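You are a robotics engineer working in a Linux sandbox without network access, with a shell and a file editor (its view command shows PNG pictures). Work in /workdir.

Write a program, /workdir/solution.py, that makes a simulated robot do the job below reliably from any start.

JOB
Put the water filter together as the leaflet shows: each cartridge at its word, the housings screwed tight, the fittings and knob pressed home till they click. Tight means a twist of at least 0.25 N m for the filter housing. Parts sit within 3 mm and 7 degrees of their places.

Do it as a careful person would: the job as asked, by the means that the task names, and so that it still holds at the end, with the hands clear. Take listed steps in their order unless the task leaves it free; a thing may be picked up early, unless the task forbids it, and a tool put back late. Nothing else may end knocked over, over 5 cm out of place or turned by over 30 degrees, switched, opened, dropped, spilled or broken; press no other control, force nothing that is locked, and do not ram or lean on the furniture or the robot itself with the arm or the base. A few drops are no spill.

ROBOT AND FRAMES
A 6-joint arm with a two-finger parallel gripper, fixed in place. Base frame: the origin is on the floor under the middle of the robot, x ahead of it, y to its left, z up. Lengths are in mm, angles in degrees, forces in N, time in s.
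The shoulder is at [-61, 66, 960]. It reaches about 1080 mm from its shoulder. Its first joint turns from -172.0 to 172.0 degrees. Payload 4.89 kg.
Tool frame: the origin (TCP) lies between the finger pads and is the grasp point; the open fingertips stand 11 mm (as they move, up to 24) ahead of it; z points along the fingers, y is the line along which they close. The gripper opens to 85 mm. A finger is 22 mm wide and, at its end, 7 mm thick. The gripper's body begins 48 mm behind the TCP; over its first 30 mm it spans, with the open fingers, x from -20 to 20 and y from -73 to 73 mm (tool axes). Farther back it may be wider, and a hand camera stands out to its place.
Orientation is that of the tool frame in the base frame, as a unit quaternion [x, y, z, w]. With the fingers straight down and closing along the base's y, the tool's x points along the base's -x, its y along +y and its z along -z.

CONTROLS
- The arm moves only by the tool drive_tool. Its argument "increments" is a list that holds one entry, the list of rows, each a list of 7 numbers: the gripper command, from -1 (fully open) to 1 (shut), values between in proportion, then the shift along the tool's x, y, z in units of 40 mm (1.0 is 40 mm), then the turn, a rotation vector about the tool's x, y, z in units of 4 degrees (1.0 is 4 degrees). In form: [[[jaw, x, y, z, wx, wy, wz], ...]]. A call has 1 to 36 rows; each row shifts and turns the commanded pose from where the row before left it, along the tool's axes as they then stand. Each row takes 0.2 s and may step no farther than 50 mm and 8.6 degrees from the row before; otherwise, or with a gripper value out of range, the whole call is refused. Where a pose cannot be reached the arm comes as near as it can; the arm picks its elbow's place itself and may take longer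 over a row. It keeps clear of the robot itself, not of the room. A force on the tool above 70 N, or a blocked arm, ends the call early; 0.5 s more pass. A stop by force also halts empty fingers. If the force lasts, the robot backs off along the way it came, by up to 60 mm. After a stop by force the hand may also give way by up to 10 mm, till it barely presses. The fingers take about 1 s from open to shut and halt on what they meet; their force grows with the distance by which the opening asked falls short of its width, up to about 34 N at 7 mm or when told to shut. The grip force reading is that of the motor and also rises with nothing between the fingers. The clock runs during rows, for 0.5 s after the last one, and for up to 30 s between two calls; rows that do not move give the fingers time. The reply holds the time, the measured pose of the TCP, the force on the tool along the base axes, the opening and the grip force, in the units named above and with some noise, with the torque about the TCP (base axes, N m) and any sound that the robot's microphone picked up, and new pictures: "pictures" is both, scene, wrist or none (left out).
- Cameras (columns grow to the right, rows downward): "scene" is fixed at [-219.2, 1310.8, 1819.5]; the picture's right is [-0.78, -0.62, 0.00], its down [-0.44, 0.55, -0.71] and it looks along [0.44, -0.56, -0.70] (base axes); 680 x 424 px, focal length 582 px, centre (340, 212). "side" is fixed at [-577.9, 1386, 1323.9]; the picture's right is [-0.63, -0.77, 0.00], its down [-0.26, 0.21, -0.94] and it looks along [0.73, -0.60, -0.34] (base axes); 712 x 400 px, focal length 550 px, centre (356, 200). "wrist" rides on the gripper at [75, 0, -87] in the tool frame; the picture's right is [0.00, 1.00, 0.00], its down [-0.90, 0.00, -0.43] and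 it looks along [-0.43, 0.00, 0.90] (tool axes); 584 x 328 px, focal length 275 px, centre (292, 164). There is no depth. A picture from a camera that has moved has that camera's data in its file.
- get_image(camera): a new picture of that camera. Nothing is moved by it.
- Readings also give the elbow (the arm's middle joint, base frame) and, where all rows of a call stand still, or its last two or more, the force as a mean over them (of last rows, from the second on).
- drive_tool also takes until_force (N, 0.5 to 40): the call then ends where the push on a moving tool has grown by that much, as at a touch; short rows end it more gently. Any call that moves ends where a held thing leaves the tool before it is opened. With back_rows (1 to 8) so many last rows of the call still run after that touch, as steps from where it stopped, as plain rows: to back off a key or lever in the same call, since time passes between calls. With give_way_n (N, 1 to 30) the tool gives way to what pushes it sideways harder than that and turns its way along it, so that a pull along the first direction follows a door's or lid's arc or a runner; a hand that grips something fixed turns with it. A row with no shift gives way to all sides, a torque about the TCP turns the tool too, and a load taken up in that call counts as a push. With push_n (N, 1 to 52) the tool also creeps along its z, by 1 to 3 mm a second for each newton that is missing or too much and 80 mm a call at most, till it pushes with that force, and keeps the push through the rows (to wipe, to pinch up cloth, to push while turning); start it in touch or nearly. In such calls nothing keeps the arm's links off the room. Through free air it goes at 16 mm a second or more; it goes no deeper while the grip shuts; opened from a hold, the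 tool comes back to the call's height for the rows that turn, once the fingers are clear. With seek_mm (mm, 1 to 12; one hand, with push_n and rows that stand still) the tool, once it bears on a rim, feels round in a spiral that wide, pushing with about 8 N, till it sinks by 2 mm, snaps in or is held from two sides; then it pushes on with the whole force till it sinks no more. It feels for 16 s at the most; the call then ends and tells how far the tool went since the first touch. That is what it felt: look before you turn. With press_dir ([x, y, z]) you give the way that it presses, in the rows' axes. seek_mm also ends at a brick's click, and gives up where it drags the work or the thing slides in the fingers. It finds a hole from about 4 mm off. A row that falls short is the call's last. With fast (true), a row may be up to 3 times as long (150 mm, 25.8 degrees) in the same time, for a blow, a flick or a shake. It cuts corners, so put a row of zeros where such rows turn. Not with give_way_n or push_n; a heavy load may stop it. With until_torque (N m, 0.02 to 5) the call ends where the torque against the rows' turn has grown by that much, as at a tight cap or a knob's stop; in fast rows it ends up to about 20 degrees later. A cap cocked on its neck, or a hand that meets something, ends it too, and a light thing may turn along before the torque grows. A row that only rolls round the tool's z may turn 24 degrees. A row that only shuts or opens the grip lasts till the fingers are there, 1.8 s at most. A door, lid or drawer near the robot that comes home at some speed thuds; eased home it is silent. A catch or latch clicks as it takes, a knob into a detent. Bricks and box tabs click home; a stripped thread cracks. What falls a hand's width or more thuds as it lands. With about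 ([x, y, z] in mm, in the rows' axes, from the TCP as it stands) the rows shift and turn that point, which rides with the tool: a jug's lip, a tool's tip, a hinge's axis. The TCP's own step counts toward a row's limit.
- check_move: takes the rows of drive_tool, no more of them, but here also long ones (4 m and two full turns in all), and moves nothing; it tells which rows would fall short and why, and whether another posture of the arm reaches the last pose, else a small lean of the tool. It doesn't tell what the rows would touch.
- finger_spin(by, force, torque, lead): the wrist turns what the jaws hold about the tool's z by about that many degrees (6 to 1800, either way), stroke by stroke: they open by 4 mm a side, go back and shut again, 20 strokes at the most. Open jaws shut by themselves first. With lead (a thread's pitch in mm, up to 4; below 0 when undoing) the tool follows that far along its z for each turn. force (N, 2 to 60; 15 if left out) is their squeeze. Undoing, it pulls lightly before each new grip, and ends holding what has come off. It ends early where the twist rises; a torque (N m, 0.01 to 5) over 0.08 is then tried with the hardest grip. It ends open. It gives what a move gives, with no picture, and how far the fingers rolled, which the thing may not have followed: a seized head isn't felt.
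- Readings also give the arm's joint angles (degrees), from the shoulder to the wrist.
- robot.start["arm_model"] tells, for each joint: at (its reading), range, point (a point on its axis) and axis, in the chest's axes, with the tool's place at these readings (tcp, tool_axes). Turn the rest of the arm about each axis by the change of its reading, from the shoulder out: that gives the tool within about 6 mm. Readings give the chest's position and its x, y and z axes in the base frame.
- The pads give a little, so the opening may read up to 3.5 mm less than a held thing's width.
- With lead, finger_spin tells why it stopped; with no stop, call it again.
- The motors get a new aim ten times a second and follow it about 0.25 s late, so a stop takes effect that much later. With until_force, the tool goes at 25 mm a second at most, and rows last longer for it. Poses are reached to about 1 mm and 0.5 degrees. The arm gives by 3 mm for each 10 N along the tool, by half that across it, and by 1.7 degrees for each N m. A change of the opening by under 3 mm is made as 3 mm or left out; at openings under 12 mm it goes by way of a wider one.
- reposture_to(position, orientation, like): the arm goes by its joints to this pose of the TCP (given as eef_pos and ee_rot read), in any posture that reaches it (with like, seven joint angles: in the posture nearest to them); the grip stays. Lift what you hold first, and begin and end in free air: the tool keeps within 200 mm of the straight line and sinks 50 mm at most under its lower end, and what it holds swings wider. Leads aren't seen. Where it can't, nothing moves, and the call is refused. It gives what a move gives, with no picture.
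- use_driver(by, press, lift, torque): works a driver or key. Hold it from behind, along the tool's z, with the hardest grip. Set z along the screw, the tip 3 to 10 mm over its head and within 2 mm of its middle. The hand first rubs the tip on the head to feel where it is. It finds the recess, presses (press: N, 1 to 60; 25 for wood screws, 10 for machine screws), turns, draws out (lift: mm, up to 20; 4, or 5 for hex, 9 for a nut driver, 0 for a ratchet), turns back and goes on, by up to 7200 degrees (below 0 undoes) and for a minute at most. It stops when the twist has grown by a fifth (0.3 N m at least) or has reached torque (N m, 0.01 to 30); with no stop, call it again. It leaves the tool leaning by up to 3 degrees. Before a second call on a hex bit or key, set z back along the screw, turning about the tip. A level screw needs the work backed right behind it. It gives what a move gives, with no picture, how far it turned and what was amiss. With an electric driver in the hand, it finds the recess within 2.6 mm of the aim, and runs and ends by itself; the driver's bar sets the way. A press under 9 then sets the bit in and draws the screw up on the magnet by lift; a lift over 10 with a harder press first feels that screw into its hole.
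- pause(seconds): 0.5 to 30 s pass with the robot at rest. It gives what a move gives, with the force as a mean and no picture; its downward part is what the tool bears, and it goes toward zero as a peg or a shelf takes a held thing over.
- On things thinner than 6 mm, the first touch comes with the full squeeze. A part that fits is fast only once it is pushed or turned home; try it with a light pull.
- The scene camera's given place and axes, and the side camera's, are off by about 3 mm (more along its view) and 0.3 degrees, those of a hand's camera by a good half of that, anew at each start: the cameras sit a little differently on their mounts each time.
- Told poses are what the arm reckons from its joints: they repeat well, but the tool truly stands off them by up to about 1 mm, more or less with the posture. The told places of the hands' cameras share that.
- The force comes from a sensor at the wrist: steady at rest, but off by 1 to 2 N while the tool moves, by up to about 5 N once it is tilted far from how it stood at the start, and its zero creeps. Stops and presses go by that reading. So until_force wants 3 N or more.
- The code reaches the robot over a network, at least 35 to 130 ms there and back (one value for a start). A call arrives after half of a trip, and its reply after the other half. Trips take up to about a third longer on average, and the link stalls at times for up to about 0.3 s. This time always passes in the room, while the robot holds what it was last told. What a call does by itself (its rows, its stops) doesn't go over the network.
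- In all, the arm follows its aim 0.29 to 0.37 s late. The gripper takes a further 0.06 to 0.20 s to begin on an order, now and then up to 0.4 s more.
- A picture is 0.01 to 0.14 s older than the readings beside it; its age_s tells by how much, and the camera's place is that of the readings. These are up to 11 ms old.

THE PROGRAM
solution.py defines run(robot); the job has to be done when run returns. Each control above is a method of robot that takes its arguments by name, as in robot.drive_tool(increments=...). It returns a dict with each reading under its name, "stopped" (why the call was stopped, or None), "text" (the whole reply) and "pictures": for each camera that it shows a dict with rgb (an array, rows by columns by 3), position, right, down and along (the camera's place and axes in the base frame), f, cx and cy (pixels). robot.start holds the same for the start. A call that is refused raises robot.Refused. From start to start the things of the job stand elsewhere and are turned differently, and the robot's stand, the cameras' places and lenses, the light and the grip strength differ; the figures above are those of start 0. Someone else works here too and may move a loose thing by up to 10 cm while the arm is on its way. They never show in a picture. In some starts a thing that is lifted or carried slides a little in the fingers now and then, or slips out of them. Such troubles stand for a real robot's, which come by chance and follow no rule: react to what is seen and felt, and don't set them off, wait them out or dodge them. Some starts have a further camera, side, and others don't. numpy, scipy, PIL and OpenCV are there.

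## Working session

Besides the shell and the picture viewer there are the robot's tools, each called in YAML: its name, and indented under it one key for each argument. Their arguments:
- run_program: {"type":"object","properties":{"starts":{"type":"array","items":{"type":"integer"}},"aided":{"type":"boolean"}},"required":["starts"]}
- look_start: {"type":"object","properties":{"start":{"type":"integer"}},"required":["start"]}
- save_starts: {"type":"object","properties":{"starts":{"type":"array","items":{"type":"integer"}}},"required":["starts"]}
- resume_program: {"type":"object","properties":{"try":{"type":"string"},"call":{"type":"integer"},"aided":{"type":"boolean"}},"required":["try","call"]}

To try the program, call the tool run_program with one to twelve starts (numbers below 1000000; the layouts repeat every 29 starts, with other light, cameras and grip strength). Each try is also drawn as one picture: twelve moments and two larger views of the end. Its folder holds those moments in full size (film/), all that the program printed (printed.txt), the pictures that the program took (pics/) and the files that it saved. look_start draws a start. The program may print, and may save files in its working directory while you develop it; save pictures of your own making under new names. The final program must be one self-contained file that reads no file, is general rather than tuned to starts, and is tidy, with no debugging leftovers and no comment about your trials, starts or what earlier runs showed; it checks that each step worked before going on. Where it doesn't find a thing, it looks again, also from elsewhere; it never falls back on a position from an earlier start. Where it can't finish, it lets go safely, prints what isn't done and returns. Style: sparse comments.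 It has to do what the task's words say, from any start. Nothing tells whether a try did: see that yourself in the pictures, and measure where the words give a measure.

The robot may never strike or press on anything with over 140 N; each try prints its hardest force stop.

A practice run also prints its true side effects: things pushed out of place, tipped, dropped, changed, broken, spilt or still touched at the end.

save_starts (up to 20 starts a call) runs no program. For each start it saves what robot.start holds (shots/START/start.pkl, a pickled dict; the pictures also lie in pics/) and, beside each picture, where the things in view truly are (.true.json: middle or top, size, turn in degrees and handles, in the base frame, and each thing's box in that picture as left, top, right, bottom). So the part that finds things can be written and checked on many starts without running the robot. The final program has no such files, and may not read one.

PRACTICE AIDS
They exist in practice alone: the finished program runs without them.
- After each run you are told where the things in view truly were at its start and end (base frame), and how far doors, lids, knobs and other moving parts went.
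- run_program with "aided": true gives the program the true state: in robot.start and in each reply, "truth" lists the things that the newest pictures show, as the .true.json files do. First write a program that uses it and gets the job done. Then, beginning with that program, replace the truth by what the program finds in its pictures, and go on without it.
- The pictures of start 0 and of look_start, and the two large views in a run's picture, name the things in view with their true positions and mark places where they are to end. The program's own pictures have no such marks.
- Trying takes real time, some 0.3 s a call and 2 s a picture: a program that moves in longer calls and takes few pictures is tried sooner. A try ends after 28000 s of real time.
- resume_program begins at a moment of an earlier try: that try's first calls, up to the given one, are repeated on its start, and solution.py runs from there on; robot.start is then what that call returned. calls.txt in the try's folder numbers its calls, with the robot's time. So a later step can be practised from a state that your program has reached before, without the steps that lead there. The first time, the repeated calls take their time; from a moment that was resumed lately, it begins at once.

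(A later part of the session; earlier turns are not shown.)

View /workdir/dev/m1.png

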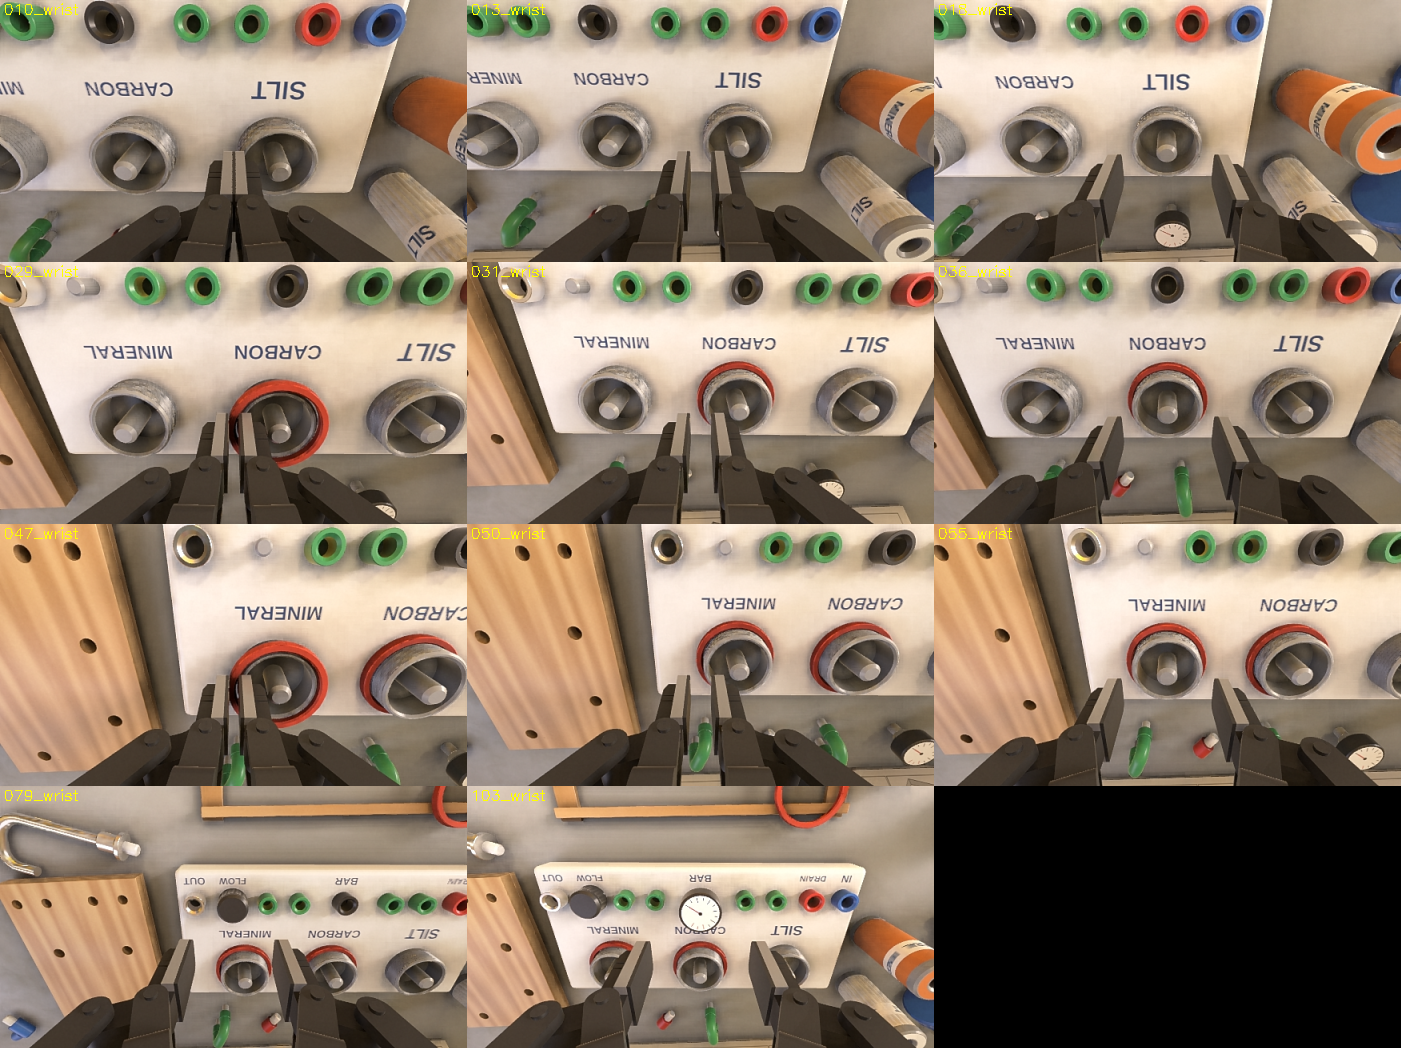

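```bash
cd /workdir && ls . src dev runs && cat src/a_geom.py src/b_hand.py src/c_view.py
```

```text
.:
dev
pics
runs
shots
solution.py
src
start0

dev:
cal0.pkl
core0.py
e1.py
e2.py
e2h.py
e3.py
e4.py
grip_overlay.py
lst.py
m1.png
m2.png
mont.py
ortho.py
s1.py
s2.py
shape.py
truth.py
v1.py

runs:
002_start1
004_start0
005_start0
006_start0
007_start0
008_start0
009_start0

src:
a_geom.py
b_hand.py
c_view.py
import functools
import itertools

import cv2
import numpy as np
from scipy import ndimage
from scipy.spatial.transform import Rotation

X, Y, Z = np.eye(3)


# ---------------------------------------------------------------- geometry

def unit(v):
    v = np.asarray(v, float)
    return v / np.maximum(np.linalg.norm(v, axis=-1, keepdims=True), 1e-9)


def turn(axis, degrees):
    return Rotation.from_rotvec(np.multiply.outer(np.radians(degrees), axis)).as_matrix()


def frame(rot=np.eye(3), pos=(0, 0, 0)):
    shape = np.broadcast_shapes(np.shape(rot)[:-2], np.shape(pos)[:-1])
    T = np.zeros(shape + (4, 4))
    T[..., :3, :3], T[..., :3, 3], T[..., 3, 3] = rot, pos, 1
    return T


def shift(*pos):
    return frame(pos=np.ravel(pos))


def spin(degrees):
    return frame(turn(Z, degrees))


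def inv(T):
    return np.linalg.inv(T)


def apply(T, points):
    points = np.asarray(points, float)
    if points.ndim == 1:
        return T[..., :3, :3] @ points + T[..., :3, 3]
    return points @ np.swapaxes(T[..., :3, :3], -1, -2) + T[..., None, :3, 3]


def angle(a, b):
    return np.degrees(np.arccos(np.clip(np.sum(unit(a) * unit(b), -1), -1, 1)))


def heading(v):
    return np.degrees(np.arctan2(v[..., 1], v[..., 0]))


def wrap(degrees):
    return (degrees + 180) % 360 - 180


def nudge(T, step, pivot):
    """T shifted by step[:3] and turned by step[3:] (radians) about pivot."""
    R = Rotation.from_rotvec(step[3:]).as_matrix()
    return frame(R, pivot + step[:3] - R @ pivot) @ T


def swing(a, b):
    """The smallest rotation that takes direction a to direction b."""
    return turn(unit(np.cross(a, b)), angle(a, b))


def across(axis):
    u = unit(np.cross(axis, X if abs(axis[0]) < .8 else Y))
    return u, np.cross(axis, u)


# ---------------------------------------------------------------- solid models

TONES = ['none', 'hand', 'red', 'green', 'blue', 'orange', 'wood', 'white', 'black',
         'grey', 'metal', 'glass', 'paper', 'hole']
TONE = {name: i for i, name in enumerate(TONES)}


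def rod(a, b, r, tone, bore=0, ends=True):
    return [('rod', np.array(a, float), np.array(b, float), r, bore, TONE[tone], ends)]


def post(z0, z1, r, tone, bore=0, at=(0, 0)):
    return rod((*at, z0), (*at, z1), r, tone, bore)


def pipe(path, r, tone):
    path = np.array(path, float)
    return [p for a, b in zip(path, path[1:])
            for p in rod(a - .1 * r * unit(b - a), b + .1 * r * unit(b - a), r, tone, ends=False)]


def bend(x, z, r, start, stop, n=4):
    a = np.radians(np.linspace(start, stop, n + 1))
    return [(x + r * np.cos(t), 0, z + r * np.sin(t)) for t in a]


def box(low, high, tone, T=np.eye(4), edges=True):
    low, high = np.array(low, float), np.array(high, float)
    return [('box', T @ shift((low + high) / 2), np.abs(high - low) / 2, TONE[tone], edges)]


class Solid:
    """A union of rods and boxes, with its possible outline and points on its surface."""

    def __init__(self, pieces, pitch=2.5):
        self.pieces, self.pitch = pieces, pitch
        rods = [p[1:] for p in pieces if p[0] == 'rod']
        boxes = [p[1:] for p in pieces if p[0] == 'box']
        self.a, self.b = (np.array([r[i] for r in rods]).reshape(-1, 3) for i in (0, 1))
        self.r, self.bore = (np.array([r[i] for r in rods], float) for i in (2, 3))
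        self.length = np.linalg.norm(self.b - self.a, axis=1)
        self.axis = unit(self.b - self.a)
        self.to_box = inv(np.array([b[0] for b in boxes]).reshape(-1, 4, 4))
        self.half = np.array([b[1] for b in boxes]).reshape(-1, 3)
        self.tone = np.array([r[4] for r in rods] + [b[2] for b in boxes] + [0])
        lines = []
        for k, (a, b, r, bore, _, ends) in enumerate(rods):
            u, v = across(self.axis[k])
            n = int(self.length[k] / pitch) + 1
            for side, t in itertools.product((-r, r), (np.arange(n) + .5) / n):
                lines.append((*(a + t * (b - a)), *self.axis[k], side, k))
            for end, radius in itertools.product((a, b) if ends else (), (r, bore) if bore else (r,)):
                for t in np.linspace(0, 2 * np.pi, int(2 * np.pi * radius / pitch) + 4, endpoint=False):
                    lines.append((*(end + radius * (u * np.cos(t) + v * np.sin(t))),
                                  *(v * np.cos(t) - u * np.sin(t)), 0, k))
        for k, (T, half, _, edges) in enumerate(boxes):
            for i, s, t in itertools.product(range(3) if edges else (), (-1, 1), (-1, 1)):
                n = int(half[i] / pitch / 1.5) + 1
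                for w in (np.arange(n) + .5) / n * 2 - 1:
                    lines.append((*apply(T, np.roll([w, s, t], i) * half), *T[:3, i], 0, len(rods) + k))
        lines = np.array(lines).reshape(-1, 8)
        self.spots, self.runs, self.limb = lines[:, :3], lines[:, 3:6], lines[:, 6]
        self.owner = lines[:, 7].astype(int)
        self.skins = {}

    def outline(self, eye):
        """Points that may lie on an outline as seen from eye."""
        ray = self.spots - eye
        ray -= self.runs * np.sum(ray * self.runs, 1, keepdims=True)
        sine = np.clip(np.abs(self.limb) / np.maximum(np.linalg.norm(ray, axis=1), 1e-6), 0, 1)
        ray = unit(ray)
        return (self.spots + np.cross(self.runs, ray) * (self.limb * np.sqrt(1 - sine ** 2))[:, None]
                - ray * (np.abs(self.limb) * sine)[:, None])

    def cast(self, eye, rays):
        """For each unit ray from eye: how far it goes and which piece it hits (-1 for none)."""
        hits = []
        with np.errstate(all='ignore'):
            if len(self.r):
                o = eye - self.a
                oz, dz = np.sum(o * self.axis, 1), rays @ self.axis.T + 1e-9
                qa, qb, qc = np.maximum(1 - dz ** 2, 1e-9), rays @ o.T - oz * dz, np.sum(o * o, 1) - oz ** 2
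                outer = np.sqrt(qb ** 2 - qa * (qc - self.r ** 2))
                inner = np.sqrt(qb ** 2 - qa * (qc - self.bore ** 2))
                s0, s1 = -oz / dz, (self.length - oz) / dz
                near = np.maximum((-qb - outer) / qa, np.minimum(s0, s1))
                far = np.minimum((-qb + outer) / qa, np.maximum(s0, s1))
                hollow = ((-qb - inner) / qa < near) & (near < (-qb + inner) / qa)
                near = np.where(hollow, (-qb + inner) / qa, near)
                hits.append(np.where((near < far) & (near > 0), near, np.inf))
            if len(self.half):
                o = apply(self.to_box, eye)
                d = np.einsum('kij,nj->nki', self.to_box[:, :3, :3], rays) + 1e-12
                s0, s1 = (-self.half - o) / d, (self.half - o) / d
                near, far = np.minimum(s0, s1).max(2), np.maximum(s0, s1).min(2)
                hits.append(np.where((near < far) & (near > 0), near, np.inf))
        hits = np.hstack(hits)
        depth = hits.min(1)
        return depth, np.where(np.isfinite(depth), hits.argmin(1), -1)

    def distance(self, points):
        """Signed distance of points from the solid; bores count as filled."""
        out = []
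        if len(self.r):
            d = points[..., None, :] - self.a
            along = np.sum(d * self.axis, -1)
            side = np.sqrt(np.maximum(np.sum(d * d, -1) - along ** 2, 0)) - self.r
            out.append(np.stack([side, np.abs(along - self.length / 2) - self.length / 2, side * 0 - 1e3], -1))
        if len(self.half):
            local = np.einsum('kij,...j->...ki', self.to_box[:, :3, :3], points) + self.to_box[:, :3, 3]
            out.append(np.abs(local) - self.half)
        q = np.concatenate(out, -2)
        return (np.linalg.norm(np.maximum(q, 0), axis=-1) + np.minimum(q.max(-1), 0)).min(-1)

    def skin(self, gap):
        """Points on the surface, about gap apart."""
        if gap not in self.skins:
            def steps(a, b):
                return np.linspace(a, b, int(np.ceil(abs(b - a) / gap)) + 1)
            points = []
            for a, axis, length, r, bore in zip(self.a, self.axis, self.length, self.r, self.bore):
                u, v = across(axis)
                rings = [(z, r) for z in steps(0, length)]
                rings += [(z, s) for z in (0, length) for s in steps(bore, r)[:-1]]
                for z, s in rings:
                    t = np.linspace(0, 2 * np.pi, 4 * int(np.pi * s / gap / 2 + 1), endpoint=False)[:, None]
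                    points.append(a + z * axis + s * (u * np.cos(t) + v * np.sin(t)))
            for T, half in zip(inv(self.to_box), self.half):
                for i in range(3):
                    sides = [(-h, h) if i == j else steps(-h, h) for j, h in enumerate(half)]
                    points.append(apply(T, np.stack(np.meshgrid(*sides), -1).reshape(-1, 3)))
            self.skins[gap] = np.unique(np.vstack(points).round(2), axis=0)
        return self.skins[gap]


# ---------------------------------------------------------------- the hand

def tip_reach(width):
    """How far the fingertips stand ahead of the TCP."""
    return np.sqrt(57.5 ** 2 - (width / 2 - 5.5) ** 2) - 33


def bar(a, b, half_x, half_thick):
    a, b = np.array([0., *a]), np.array([0., *b])
    z = unit(b - a)
    return box((-half_x, -half_thick, 0), (half_x, half_thick, np.linalg.norm(b - a)), 'hand',
               frame(np.column_stack([X, np.cross(z, X), z]), a), edges=False)


@functools.cache
def finger_pieces(width):
    y, z = width / 2, tip_reach(width)
    pieces = []
    for s in (-1, 1):
        pieces += box((-11, s * y, z - 37.5), (11, s * (y + 7.5), z), 'hand')
        pieces += box((-8, s * y, z - 37.5), (8, s * (y + 12), z - 6), 'hand', edges=False)
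        pieces += bar((s * (y + 7), z - 36), (s * (y + 7), z - 50), 15, 7)
        pieces += bar((s * (y + 7), z - 44), (s * (y + 25), z - 50), 14, 7)
        pieces += bar((s * (y + 25), z - 44), (s * (57 + width / 9), -62 - width / 4.5), 15, 7)
        pieces += bar((s * (y + 7), z - 44), (s * 13, -75), 19.5, 7)
    return pieces


BODY = (box((-20, -30, -80), (20, 30, -48), 'hand', edges=False)
        + box((-20, -66, -95), (20, 66, -62), 'hand', edges=False)
        + post(-200, -78, 42, 'hand') + post(-300, -200, 45, 'hand')
        + box((-60, -22, -115), (-20, 22, -62), 'hand', edges=False))
CAMERA = (box((-17, -22, -32), (17, 22, 2), 'hand', frame(turn(Y, -25.5), (75, 0, -87)), edges=False)
          + box((40, -10, -130), (75, 10, -100), 'hand', edges=False))


@functools.cache
def fingers(width):
    return Solid(finger_pieces(width))


@functools.cache
def hand(width):
    return Solid(finger_pieces(width) + BODY + CAMERA)


# ---------------------------------------------------------------- pictures

def ramp(x, low, high):
    return np.clip((x - low) / (high - low), 0, 1)


def sample(image, uv):
    uv = np.asarray(uv, np.float32)
    flat = uv.reshape(-1, 2)
    rows = -(-len(flat) // 4096)
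    grid = np.zeros((rows * 4096 if rows > 1 else max(len(flat), 1), 2), np.float32)
    grid[:len(flat)] = flat
    out = cv2.remap(image, grid.reshape(max(rows, 1), -1, 2), None, cv2.INTER_LINEAR,
                    borderMode=cv2.BORDER_REPLICATE)
    return out.reshape(len(grid), -1)[:len(flat)].reshape(uv.shape[:-1] + image.shape[2:])


def camera_pose(picture):
    axes = np.column_stack([picture[k] for k in ('right', 'down', 'along')])
    return frame(Rotation.from_matrix(axes).as_matrix(), picture['position'])


class View:
    """A picture with its camera, its colour classes and, on the wrist, the fingers before it."""

    def __init__(self, picture, mount=None, width=85):
        self.rgb = np.asarray(picture['rgb'])
        self.f, self.middle = picture['f'], np.array([picture['cx'], picture['cy']]) - .5
        self.size = np.array(self.rgb.shape[1::-1])
        self.told = camera_pose(picture)
        self.tool = None if mount is None else self.told @ inv(mount)
        self.fingers = None if mount is None else fingers(round(width))
        self.screens = []
        self.correct(np.eye(4))
        self.classify()

    def correct(self, error):
        self.pose = self.told @ error
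        self.eye, self.R = self.pose[:3, 3], self.pose[:3, :3]

    def classify(self):
        rgb = self.rgb.astype(np.float32)
        smooth = cv2.GaussianBlur(rgb, (0, 0), .7)
        few = smooth[::4, ::4].reshape(-1, 3)
        few = few[(few.max(1) > 55) & (few.max(1) < 245)]
        logs = np.log(few + 1)
        tint = logs - logs.mean(1, keepdims=True)
        cast = np.array([.08, 0, -.08])
        for width in (.15, .1, .06, .06):
            weight = np.exp(-np.sum((tint - cast) ** 2, 1) / (2 * width ** 2)) + 1e-12
            cast = weight @ tint / weight.sum()
        self.level = float(np.exp(weight @ logs.mean(1) / weight.sum()))
        gain = np.exp(-cast).astype(np.float32)
        balanced = smooth * (gain + (1 - gain) * ramp(smooth.min(2, keepdims=True), 215, 250))
        hue, _, value = cv2.split(cv2.cvtColor(balanced, cv2.COLOR_RGB2HSV))
        sat = (value - balanced.min(2)) / (value + 8)
        light = value / self.level

        def band(middle, half, soft):
            return ramp(np.abs(wrap(hue - middle)), half + soft, half)

        plain = ramp(sat, .42, .27)
        tones = np.ones((len(TONES),) + hue.shape, np.float32)
        tones[TONE['red']] = band(0, 13, 6) * ramp(sat, .3, .5)
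        tones[TONE['green']] = band(125, 40, 20) * ramp(sat, .18, .38)
        tones[TONE['blue']] = band(218, 22, 15) * ramp(sat, .22, .42)
        tones[TONE['glass']] = band(218, 30, 20) * ramp(sat, .06, .2)
        tones[TONE['orange']] = band(21, 7, 6) * ramp(sat, .4, .56)
        tones[TONE['wood']] = band(30, 12, 8) * ramp(sat, .17, .3) * ramp(sat, .78, .65)
        tones[TONE['paper']] = band(35, 18, 15) * ramp(sat, .05, .13) * ramp(sat, .5, .38)
        tones[TONE['white']] = plain * ramp(light, .35, .65)
        tones[TONE['grey']] = plain
        tones[TONE['black']] = ramp(light, .85, .55) * ramp(sat, .5, .35)
        tones[TONE['hole']] = tones[TONE['hand']] = ramp(light, 1.1, .7)
        self.tones, self.light, self.sat = tones, light, sat
        self.colour = cv2.GaussianBlur(rgb, (0, 0), .55)

    def project(self, points):
        p = (np.asarray(points, float) - self.eye) @ self.R
        return self.f * p[..., :2] / np.maximum(p[..., 2:], 1e-3) + self.middle

    def rays(self, uv):
        uv = (np.asarray(uv, float) - self.middle) / self.f
        return unit(np.concatenate([uv, np.ones_like(uv[..., :1])], -1) @ self.R.T)

    def ground(self, uv, z):
        ray = self.rays(uv)
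        return self.eye + ray * ((z - self.eye[2]) / np.minimum(ray[..., 2], -1e-6))[..., None]

    def inside(self, uv, margin=2):
        return np.all((uv >= margin) & (uv <= self.size - 1 - margin), -1)

    def cast(self, solid, T, rays):
        return solid.cast(apply(inv(T), self.eye), rays @ T[:3, :3])

    def screened(self, rays, others=()):
        """How far each ray goes before it meets the fingers or one of the others."""
        depth = np.full(len(rays), np.inf)
        for solid, T in ([(self.fingers, self.tool)] if self.fingers else []) + list(others):
            depth = np.minimum(depth, self.cast(solid, T, rays)[0])
        return depth

    def shows(self, points, others=(), margin=4):
        points = np.asarray(points, float).reshape(-1, 3)
        reach = np.linalg.norm(points - self.eye, axis=1)
        return (self.inside(self.project(points), margin)
                & (self.screened(unit(points - self.eye), others) > reach - 2))

    def tone_at(self, tone, uv):
        """How well the picture at uv (points by places by 2) suits each point's tone."""
        out = np.ones(uv.shape[:-1], np.float32)
        for t in np.unique(tone[tone > 0]):
            out[tone == t] = sample(self.tones[t], uv[tone == t])
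        return out


# ---------------------------------------------------------------- fitting models to pictures

BRIGHTNESS = np.array([{'hand': -2, 'black': -2, 'hole': -2, 'white': 1}.get(t, 0) for t in TONES])
VIVID = np.array([t in ('red', 'green', 'blue', 'orange', 'wood', 'paper') for t in TONES])


class Outline:
    """The edges that a solid at pose T should show in a view."""

    def __init__(self, view, solid, T, others=()):
        self.view = view
        points = apply(T, solid.outline(apply(inv(T), view.eye)))
        uv = view.project(points)
        index = np.flatnonzero(view.inside(uv, 3))
        points, uv = points[index], uv[index]
        run = view.project(points + .1 * solid.runs[index] @ T[:3, :3].T) - uv
        normal = unit(run[:, ::-1] * [1, -1])
        reach = np.linalg.norm(points - view.eye, axis=1)
        keep = np.linalg.norm(run, axis=1) > .02 * view.f / reach
        rays = view.rays(np.vstack([uv - .3 * normal, uv + .3 * normal, uv - 1.6 * normal, uv + 1.6 * normal]))
        depth, piece = (x.reshape(4, -1) for x in view.cast(solid, T, rays))
        mine = (piece[:2] == solid.owner[index]) & (depth[:2] > reach - 4) & (depth[:2] < reach + 4)
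        flip = mine[1] & ~mine[0]
        tone = solid.tone[piece]
        inner, outer = np.where(flip, tone[3], tone[2]), np.where(flip, tone[2], tone[3])
        keep &= (mine[0] ^ mine[1]) & (tone[0] != tone[1]) & (inner != outer) & (inner > 0)
        keep &= (tone[0] == tone[2]) & (tone[1] == tone[3]) & (inner != TONE['glass'])
        keep &= depth[:2].min(0) > reach - 4
        normal[flip] *= -1
        keep = np.flatnonzero(keep)
        rays = view.rays(np.vstack([uv[keep] - 2 * normal[keep], uv[keep] + 2 * normal[keep]]))
        keep = keep[view.screened(rays, others).reshape(2, -1).min(0) > reach[keep]]
        self.index, self.points, self.uv, self.normal = index[keep], points[keep], uv[keep], normal[keep]
        self.inner, self.outer = inner[keep], outer[keep]

    def __len__(self):
        return len(self.index)

    def evidence(self, uv):
        """How much each place (points by places by 2) looks like its edge, and the contrast there."""
        view, n = self.view, self.normal[:, None]
        step = sample(view.colour, uv - .7 * n) - sample(view.colour, uv + .7 * n)
        contrast = np.sqrt(np.sum(step ** 2, -1)) / view.level
        within, without = uv - 1.7 * n, uv + 1.7 * n
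        suits, spills = view.tone_at(self.inner, within), view.tone_at(self.inner, without)
        beyond = view.tone_at(self.outer, without)
        rise = sample(view.light, within) - sample(view.light, without)
        sign = np.sign(BRIGHTNESS[self.inner] - BRIGHTNESS[self.outer])[:, None]
        vivid, vivid_beyond = VIVID[self.inner][:, None], VIVID[self.outer][:, None]
        gate = np.where(vivid, np.clip(suits - spills * (self.outer != TONE['hole'])[:, None], 0, 1),
                        suits * np.where(vivid_beyond | (sign == 0), 1, ramp(sign * rise, -.02, .08)))
        gate = gate * (.3 + .7 * beyond)
        return gate * contrast ** 2 / (contrast ** 2 + .1 ** 2), contrast

    def search(self, span):
        """For each point: where along its normal the edge lies, and how sure that is."""
        s = np.arange(-np.ceil(span) - .5, np.ceil(span) + .6, .5)
        strength, contrast = self.evidence(self.uv[:, None] + s[:, None] * self.normal[:, None])
        left, mid, right = contrast[:, :-2], contrast[:, 1:-1], contrast[:, 2:]
        strength = strength[:, 1:-1] * ((mid >= left) & (mid > right))
        k = np.argmax(strength * (mid + .02) ** .25 * np.exp(-.5 * (s[1:-1] / span) ** 2), 1)
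        i = np.arange(len(k))
        fine = .25 * (left - right)[i, k] / np.minimum((left - 2 * mid + right)[i, k], -1e-6)
        return s[1:-1][k] + np.clip(fine, -.3, .3), strength[i, k]

    def rates(self):
        """How the edge's place (px) changes as each point moves (mm)."""
        view = self.view
        p = (self.points - view.eye) @ view.R
        g = np.column_stack([self.normal, -np.sum(self.normal * p[:, :2], 1) / p[:, 2]])
        return (g * (view.f / p[:, 2:])) @ view.R.T
```

```bash
cd /workdir && cat dev/core0.py dev/e2h.py dev/e4.py dev/shape.py dev/truth.py dev/ortho.py
```

```text
import numpy as np, pickle, os, sys
from scipy.spatial.transform import Rotation as Rot
def Rz(a): return Rot.from_euler('z',a,degrees=True).as_matrix()
def Ry(a): return Rot.from_euler('y',a,degrees=True).as_matrix()
def Rx(a): return Rot.from_euler('x',a,degrees=True).as_matrix()
R0=np.diag([-1.,1,-1])
def ik(p,R):
    W=p-242*R[:,2]-[60,0,960]
    rho=np.hypot(W[0],W[1]); q1=np.degrees(np.arctan2(W[1],W[0])-np.arcsin(134/rho))
    phi,b,c=Rot.from_matrix(Rz(-q1)@R@R0).as_euler('YXZ',degrees=True)
    r=np.sqrt(rho**2-134**2)-100*np.cos(np.radians(phi)); z=W[2]+100*np.sin(np.radians(phi))
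    return np.array([q1,phi,b,c]),np.hypot(r,z)
def wr(w): return Rz(w[0])@Ry(w[1])@Rx(w[2])@Rz(w[3])@R0
class Arm:
    def __init__(s, robot):
        s.r=robot; s.jaw=-1; s.take(robot.start); s.log=[]
        if 'grasp_force' in robot.start and robot.start['opening']<80: s.jaw=1
    def take(s,d):
        s.d=d; s.p=np.array(d['eef_pos'],float); s.R=Rot.from_quat(d['ee_rot']).as_matrix(); return d
    def rows(s,p,R,step=45,ang=8):
        w0,_=ik(s.p,s.R);w1,_=ik(p,R)
        n=max(1,int(np.ceil(np.linalg.norm(p-s.p)/step)))
        while True:
            out=[];Rc=s.R
            for i in range(1,n+1):
                Rn=wr(w0+(w1-w0)*i/n)
                out.append([s.jaw,*(Rc.T@(p-s.p)/n/40),*(Rot.from_matrix(Rc.T@Rn).as_rotvec(degrees=True)/4)])
                Rc=Rn
            if max(np.linalg.norm(r[4:]) for r in out)*4<=ang: return out
            n+=1
    def drive(s,rows,**k):
        while len(rows)>36:
            s.take(s.r.drive_tool(increments=[[list(map(float,r)) for r in rows[:36]]])); rows=rows[36:]
        d=s.take(s.r.drive_tool(increments=[[list(map(float,r)) for r in rows]],**k))
        if d.get('pictures'): s.log.append(d)
        return d
    def still(s,n=1,**k): return s.drive([[s.jaw,0,0,0,0,0,0]]*n,**k)
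    def go(s,p,R=None,step=45,ang=8,hold=0,**k):
        R=s.R if R is None else R
        p=np.array(p,float)
        d=s.drive(s.rows(p,R,step,ang)+[[s.jaw,0,0,0,0,0,0]]*hold,**k)
        print('go',p.round(1),'err',(s.p-p).round(1),np.degrees(Rot.from_matrix(s.R.T@R).magnitude()).round(2),'F',d['ft_force'],'M',d['moment'],'w',d['opening'],d['grasp_force'],s.extra())
        return d
    def extra(s):
        known=('t:','eef_pos','ee_rot','ft_force','moment','opening','grasp_force','joint','elbow','chest','pictures','truth','mean')
        return [l[:90] for l in s.d['text'].split('\n') if not l.startswith(known)] or ''
    def grip(s,w,n=2,**k):
        s.jaw=float(np.clip(1-2*w/85,-1,1)); d=s.still(n,**k); print('grip',w,d['opening'],d['grasp_force'],'F',d['ft_force'],s.extra()); return d
    def save(s,name='log.pkl'): pickle.dump([dict(d) for d in s.log],open(name,'wb'))
def tool(az,pitch=0):
    return Rz(az)@Ry(-pitch)@R0
def cam_at(R,target,dist):
    al=R@np.array([-.43,0,.903]); return np.array(target)-al*dist-R@np.array([75,0,-87])
BR=Rz(-90.9);BP=np.array([415.55,556.58,740])
def L(x,y,z): return BP+BR@[x,y,z]
def tip(w): return np.sqrt(57.5**2-(w/2-5.5)**2)-33
def tr(a,name):
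    for t in a.d.get('truth',[]):
        if name in t['name']: print('   truth',t['name'],t['centre'],(BR.T@(t['centre']-BP)).round(1),t['yaw'],t['tilt'],t['foot_top_z'])
def hop(a,p,R,z=900,**k):
    a.go([a.p[0],a.p[1],z]); a.go([p[0],p[1],z],R); return a.go(p,R,**k)
def dz(a,z,**k):
    a.drive([[a.jaw,0,0,z/40,0,0,0]],**k); print('dz',z,a.p,a.d['ft_force'],a.d['opening'],a.extra())
def tr(a,name):
    for t in a.d.get('truth',[]):
        l=(BR.T@(t['centre']-BP)).round(1)
        if name in t['name'] and abs(l[1])<80 and abs(l[0])<170: print('   truth',t['name'],l,t['yaw'],t['tilt'],t['foot_top_z'])
import time
def run(robot):
    a=Arm(robot);R=tool(-.9);t0=time.time()
    for k,(y,x) in enumerate(((648.2,-86),(560.2,0),(472.2,86))):
        a.grip(16,1)
        hop(a,[282.7,y-26.3,752+24.3+(3,2,3)[k]],R,z=840)
        a.grip(0,1)
        hop(a,L(x+26.0,32,58+24.3),R,z=840)
        a.go(L(x+26.0,32,40+24.3),R,step=3,until_force=4,pictures='wrist');tr(a,'seal')
        a.grip(12,1); a.go(a.p+[0,0,25],pictures='wrist');tr(a,'seal')
        a.grip(51,1); a.go(L(x,32,58+tip(51)),R)
        a.go(L(x,32,28+tip(51)),R,step=5,until_force=15)
        a.go(a.p+[0,0,40],pictures='wrist');tr(a,'seal')
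    print('time',time.time()-t0,a.d['t'])
    a.grip(45,1);hop(a,[220.6,452,740+4+tip(26)],R,z=860);a.grip(0,1)
    hop(a,L(98,-42,44+4+tip(26)),R,z=860)
    a.go(L(98,-42,20+4+tip(26)),R,step=2,until_force=5)
    for i in range(5): dz(a,2.5)
    dz(a,-12);dz(a,-3);dz(a,-3)
    a.go(a.p-[0,0,4]);a.grip(45,1);a.go(a.p+[0,0,60],pictures='wrist')
    a.grip(55,1);hop(a,[544.6,645.5,740+22+tip(34)],R,z=860);a.grip(0,1)
    hop(a,L(0,-42,44+22+tip(34)),R,z=860)
    a.go(L(0,-42,20+22+tip(34)),R,step=2,until_force=5)
    for i in range(5): dz(a,2.5)
    dz(a,-12);dz(a,-3);dz(a,-3)
    a.go(a.p-[0,0,4]);a.grip(55,1);a.go(a.p+[0,0,60],pictures='wrist');tr(a,'gauge')
    print('time',time.time()-t0,a.d['t'])
    a.save()
import sys,pickle
for f in ('a_geom','b_hand','c_view'): exec(open(f'/workdir/src/{f}.py').read())
from ortho import sheet
st=pickle.load(open('/workdir/shots/0/start.pkl','rb'))
MOUNT=inv(frame(Rotation.from_quat(st['ee_rot']).as_matrix(),st['eef_pos']))@camera_pose(st['pictures']['wrist'])
def views(path): return [View(d['pictures']['wrist'],MOUNT,d['opening']) for d in pickle.load(open(path,'rb')) if 'wrist' in d['pictures'] and 'opening' in d]
def draw(v,solid,T,s=4,pad=12,others=()):
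    o=Outline(v,solid,T,others)
    if not len(o): return np.zeros((10,10,3),np.uint8)
    lo=np.maximum(o.uv.min(0)-pad,0).astype(int);hi=np.minimum(o.uv.max(0)+pad,v.size).astype(int)
    im=cv2.resize(v.rgb[lo[1]:hi[1],lo[0]:hi[0],::-1],None,fx=s,fy=s,interpolation=cv2.INTER_CUBIC)
    r,w=o.search(1.5)
    for p,ww in zip(o.uv,w): cv2.circle(im,tuple(((p-lo+.5)*s).astype(int)),1,(0,255,0) if ww>.4 else (255,0,255),-1)
    return im
def shapefit(make,P,free,T,V,E=np.eye(4),cam=False,spans=(6,5,4,3,3,2,2,1.5,1.5,1.5),sig=(50,50,50,1,1,1),perview=0):
    P=dict(P);T=T.copy();E=E.copy()
    for span in spans:
        S=make(**P);n=12+len(free);A=np.zeros((n,n));b=np.zeros(n);res=[]
        Sd=[make(**{**P,k:P[k]+1e-4}) for k in free]
        for v in V:
            v.correct(E);o=Outline(v,S,T)
            if len(o)<3: continue
            r,w=o.search(span);g=o.rates();eye=apply(inv(T),v.eye)
            J=np.zeros((len(r),n));J[:,:3]=g;J[:,3:6]=np.cross(o.points-T[:3,3],g)
            if cam: J[:,6:9]=-g@v.R;J[:,9:12]=-np.cross(o.points-v.eye,g)@v.R
            p0=S.outline(eye)[o.index]
            for i,s in enumerate(Sd):
                q=s.outline(eye)
                if len(q)==len(S.spots): J[:,12+i]=np.sum((q[o.index]-p0)@T[:3,:3].T*g,1)/1e-4
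            w=w/(1+(r/(span/3))**2);A+=J.T@(J*w[:,None]);b+=J.T@(w*r);res+=list(r[w>.2])
        A+=np.diag(np.r_[1/np.array(sig)**2,[.1]*3,[1e4]*3,[1.]*len(free)])
        x=np.linalg.solve(A,b);T=nudge(T,x[:6],T[:3,3]);E=E@nudge(np.eye(4),x[6:12],np.zeros(3))
        for i,k in enumerate(free): P[k]+=x[12+i]
    for v in V: v.correct(E)
    print('n',len(res),'mad',np.median(np.abs(res)).round(2),'pos',T[:3,3].round(2),'eul',Rotation.from_matrix(T[:3,:3]).as_euler('ZYX',degrees=True).round(2))
    print({k:round(float(v),2) for k,v in P.items()})
    if cam: print('cam',E[:3,3].round(2),Rotation.from_matrix(E[:3,:3]).as_rotvec(degrees=True).round(3))
    return P,T,E
import json,glob,pickle,numpy as np
def truth(s):
    th={}
    for f in glob.glob(f'/workdir/shots/{s}/pics/*.true.json'):
        for t in json.load(open(f))['things']:
            th[(t['name'],tuple(t['centre']))]=t
    return [th[k] for k in sorted(th)]
import pickle,cv2,numpy as np
def wrists(path): return [d['pictures']['wrist'] for d in pickle.load(open(path,'rb')) if 'wrist' in d['pictures']]
def ortho(c,o,ex,ey,xr,yr,s=8,grid=10):
    o,ex,ey=map(lambda v:np.array(v,float),(o,ex,ey))
    X,Y=np.meshgrid(np.arange(xr[0],xr[1],1/s),np.arange(yr[1],yr[0],-1/s))
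    P=o+X[...,None]*ex+Y[...,None]*ey-c['position']
    z=P@c['along'];im=cv2.remap(c['rgb'][...,::-1].copy(),(P@c['right']/z*c['f']+c['cx']-.5).astype('f'),(P@c['down']/z*c['f']+c['cy']-.5).astype('f'),cv2.INTER_CUBIC)
    for x in range(int(np.ceil(xr[0]/grid))*grid,int(xr[1]),grid):
        for y in range(int(np.ceil(yr[0]/grid))*grid,int(yr[1]),grid):
            cv2.drawMarker(im,(int((x-xr[0])*s),int((yr[1]-y)*s)),(0,255,255) if x or y else (255,0,255),cv2.MARKER_CROSS,5)
    return im
def d2(a): return np.array([np.cos(np.radians(a)),np.sin(np.radians(a)),0])
def sheet(name,rows):
    W=max(sum(i.shape[1] for i in r) for r in rows)
    out=[]
    for r in rows:
        h=max(i.shape[0] for i in r)
        x=np.hstack([np.pad(i,((0,h-i.shape[0]),(0,0),(0,0))) for i in r]); out.append(np.pad(x,((0,0),(0,W-x.shape[1]),(0,0))))
    cv2.imwrite(name,np.vstack(out))
```

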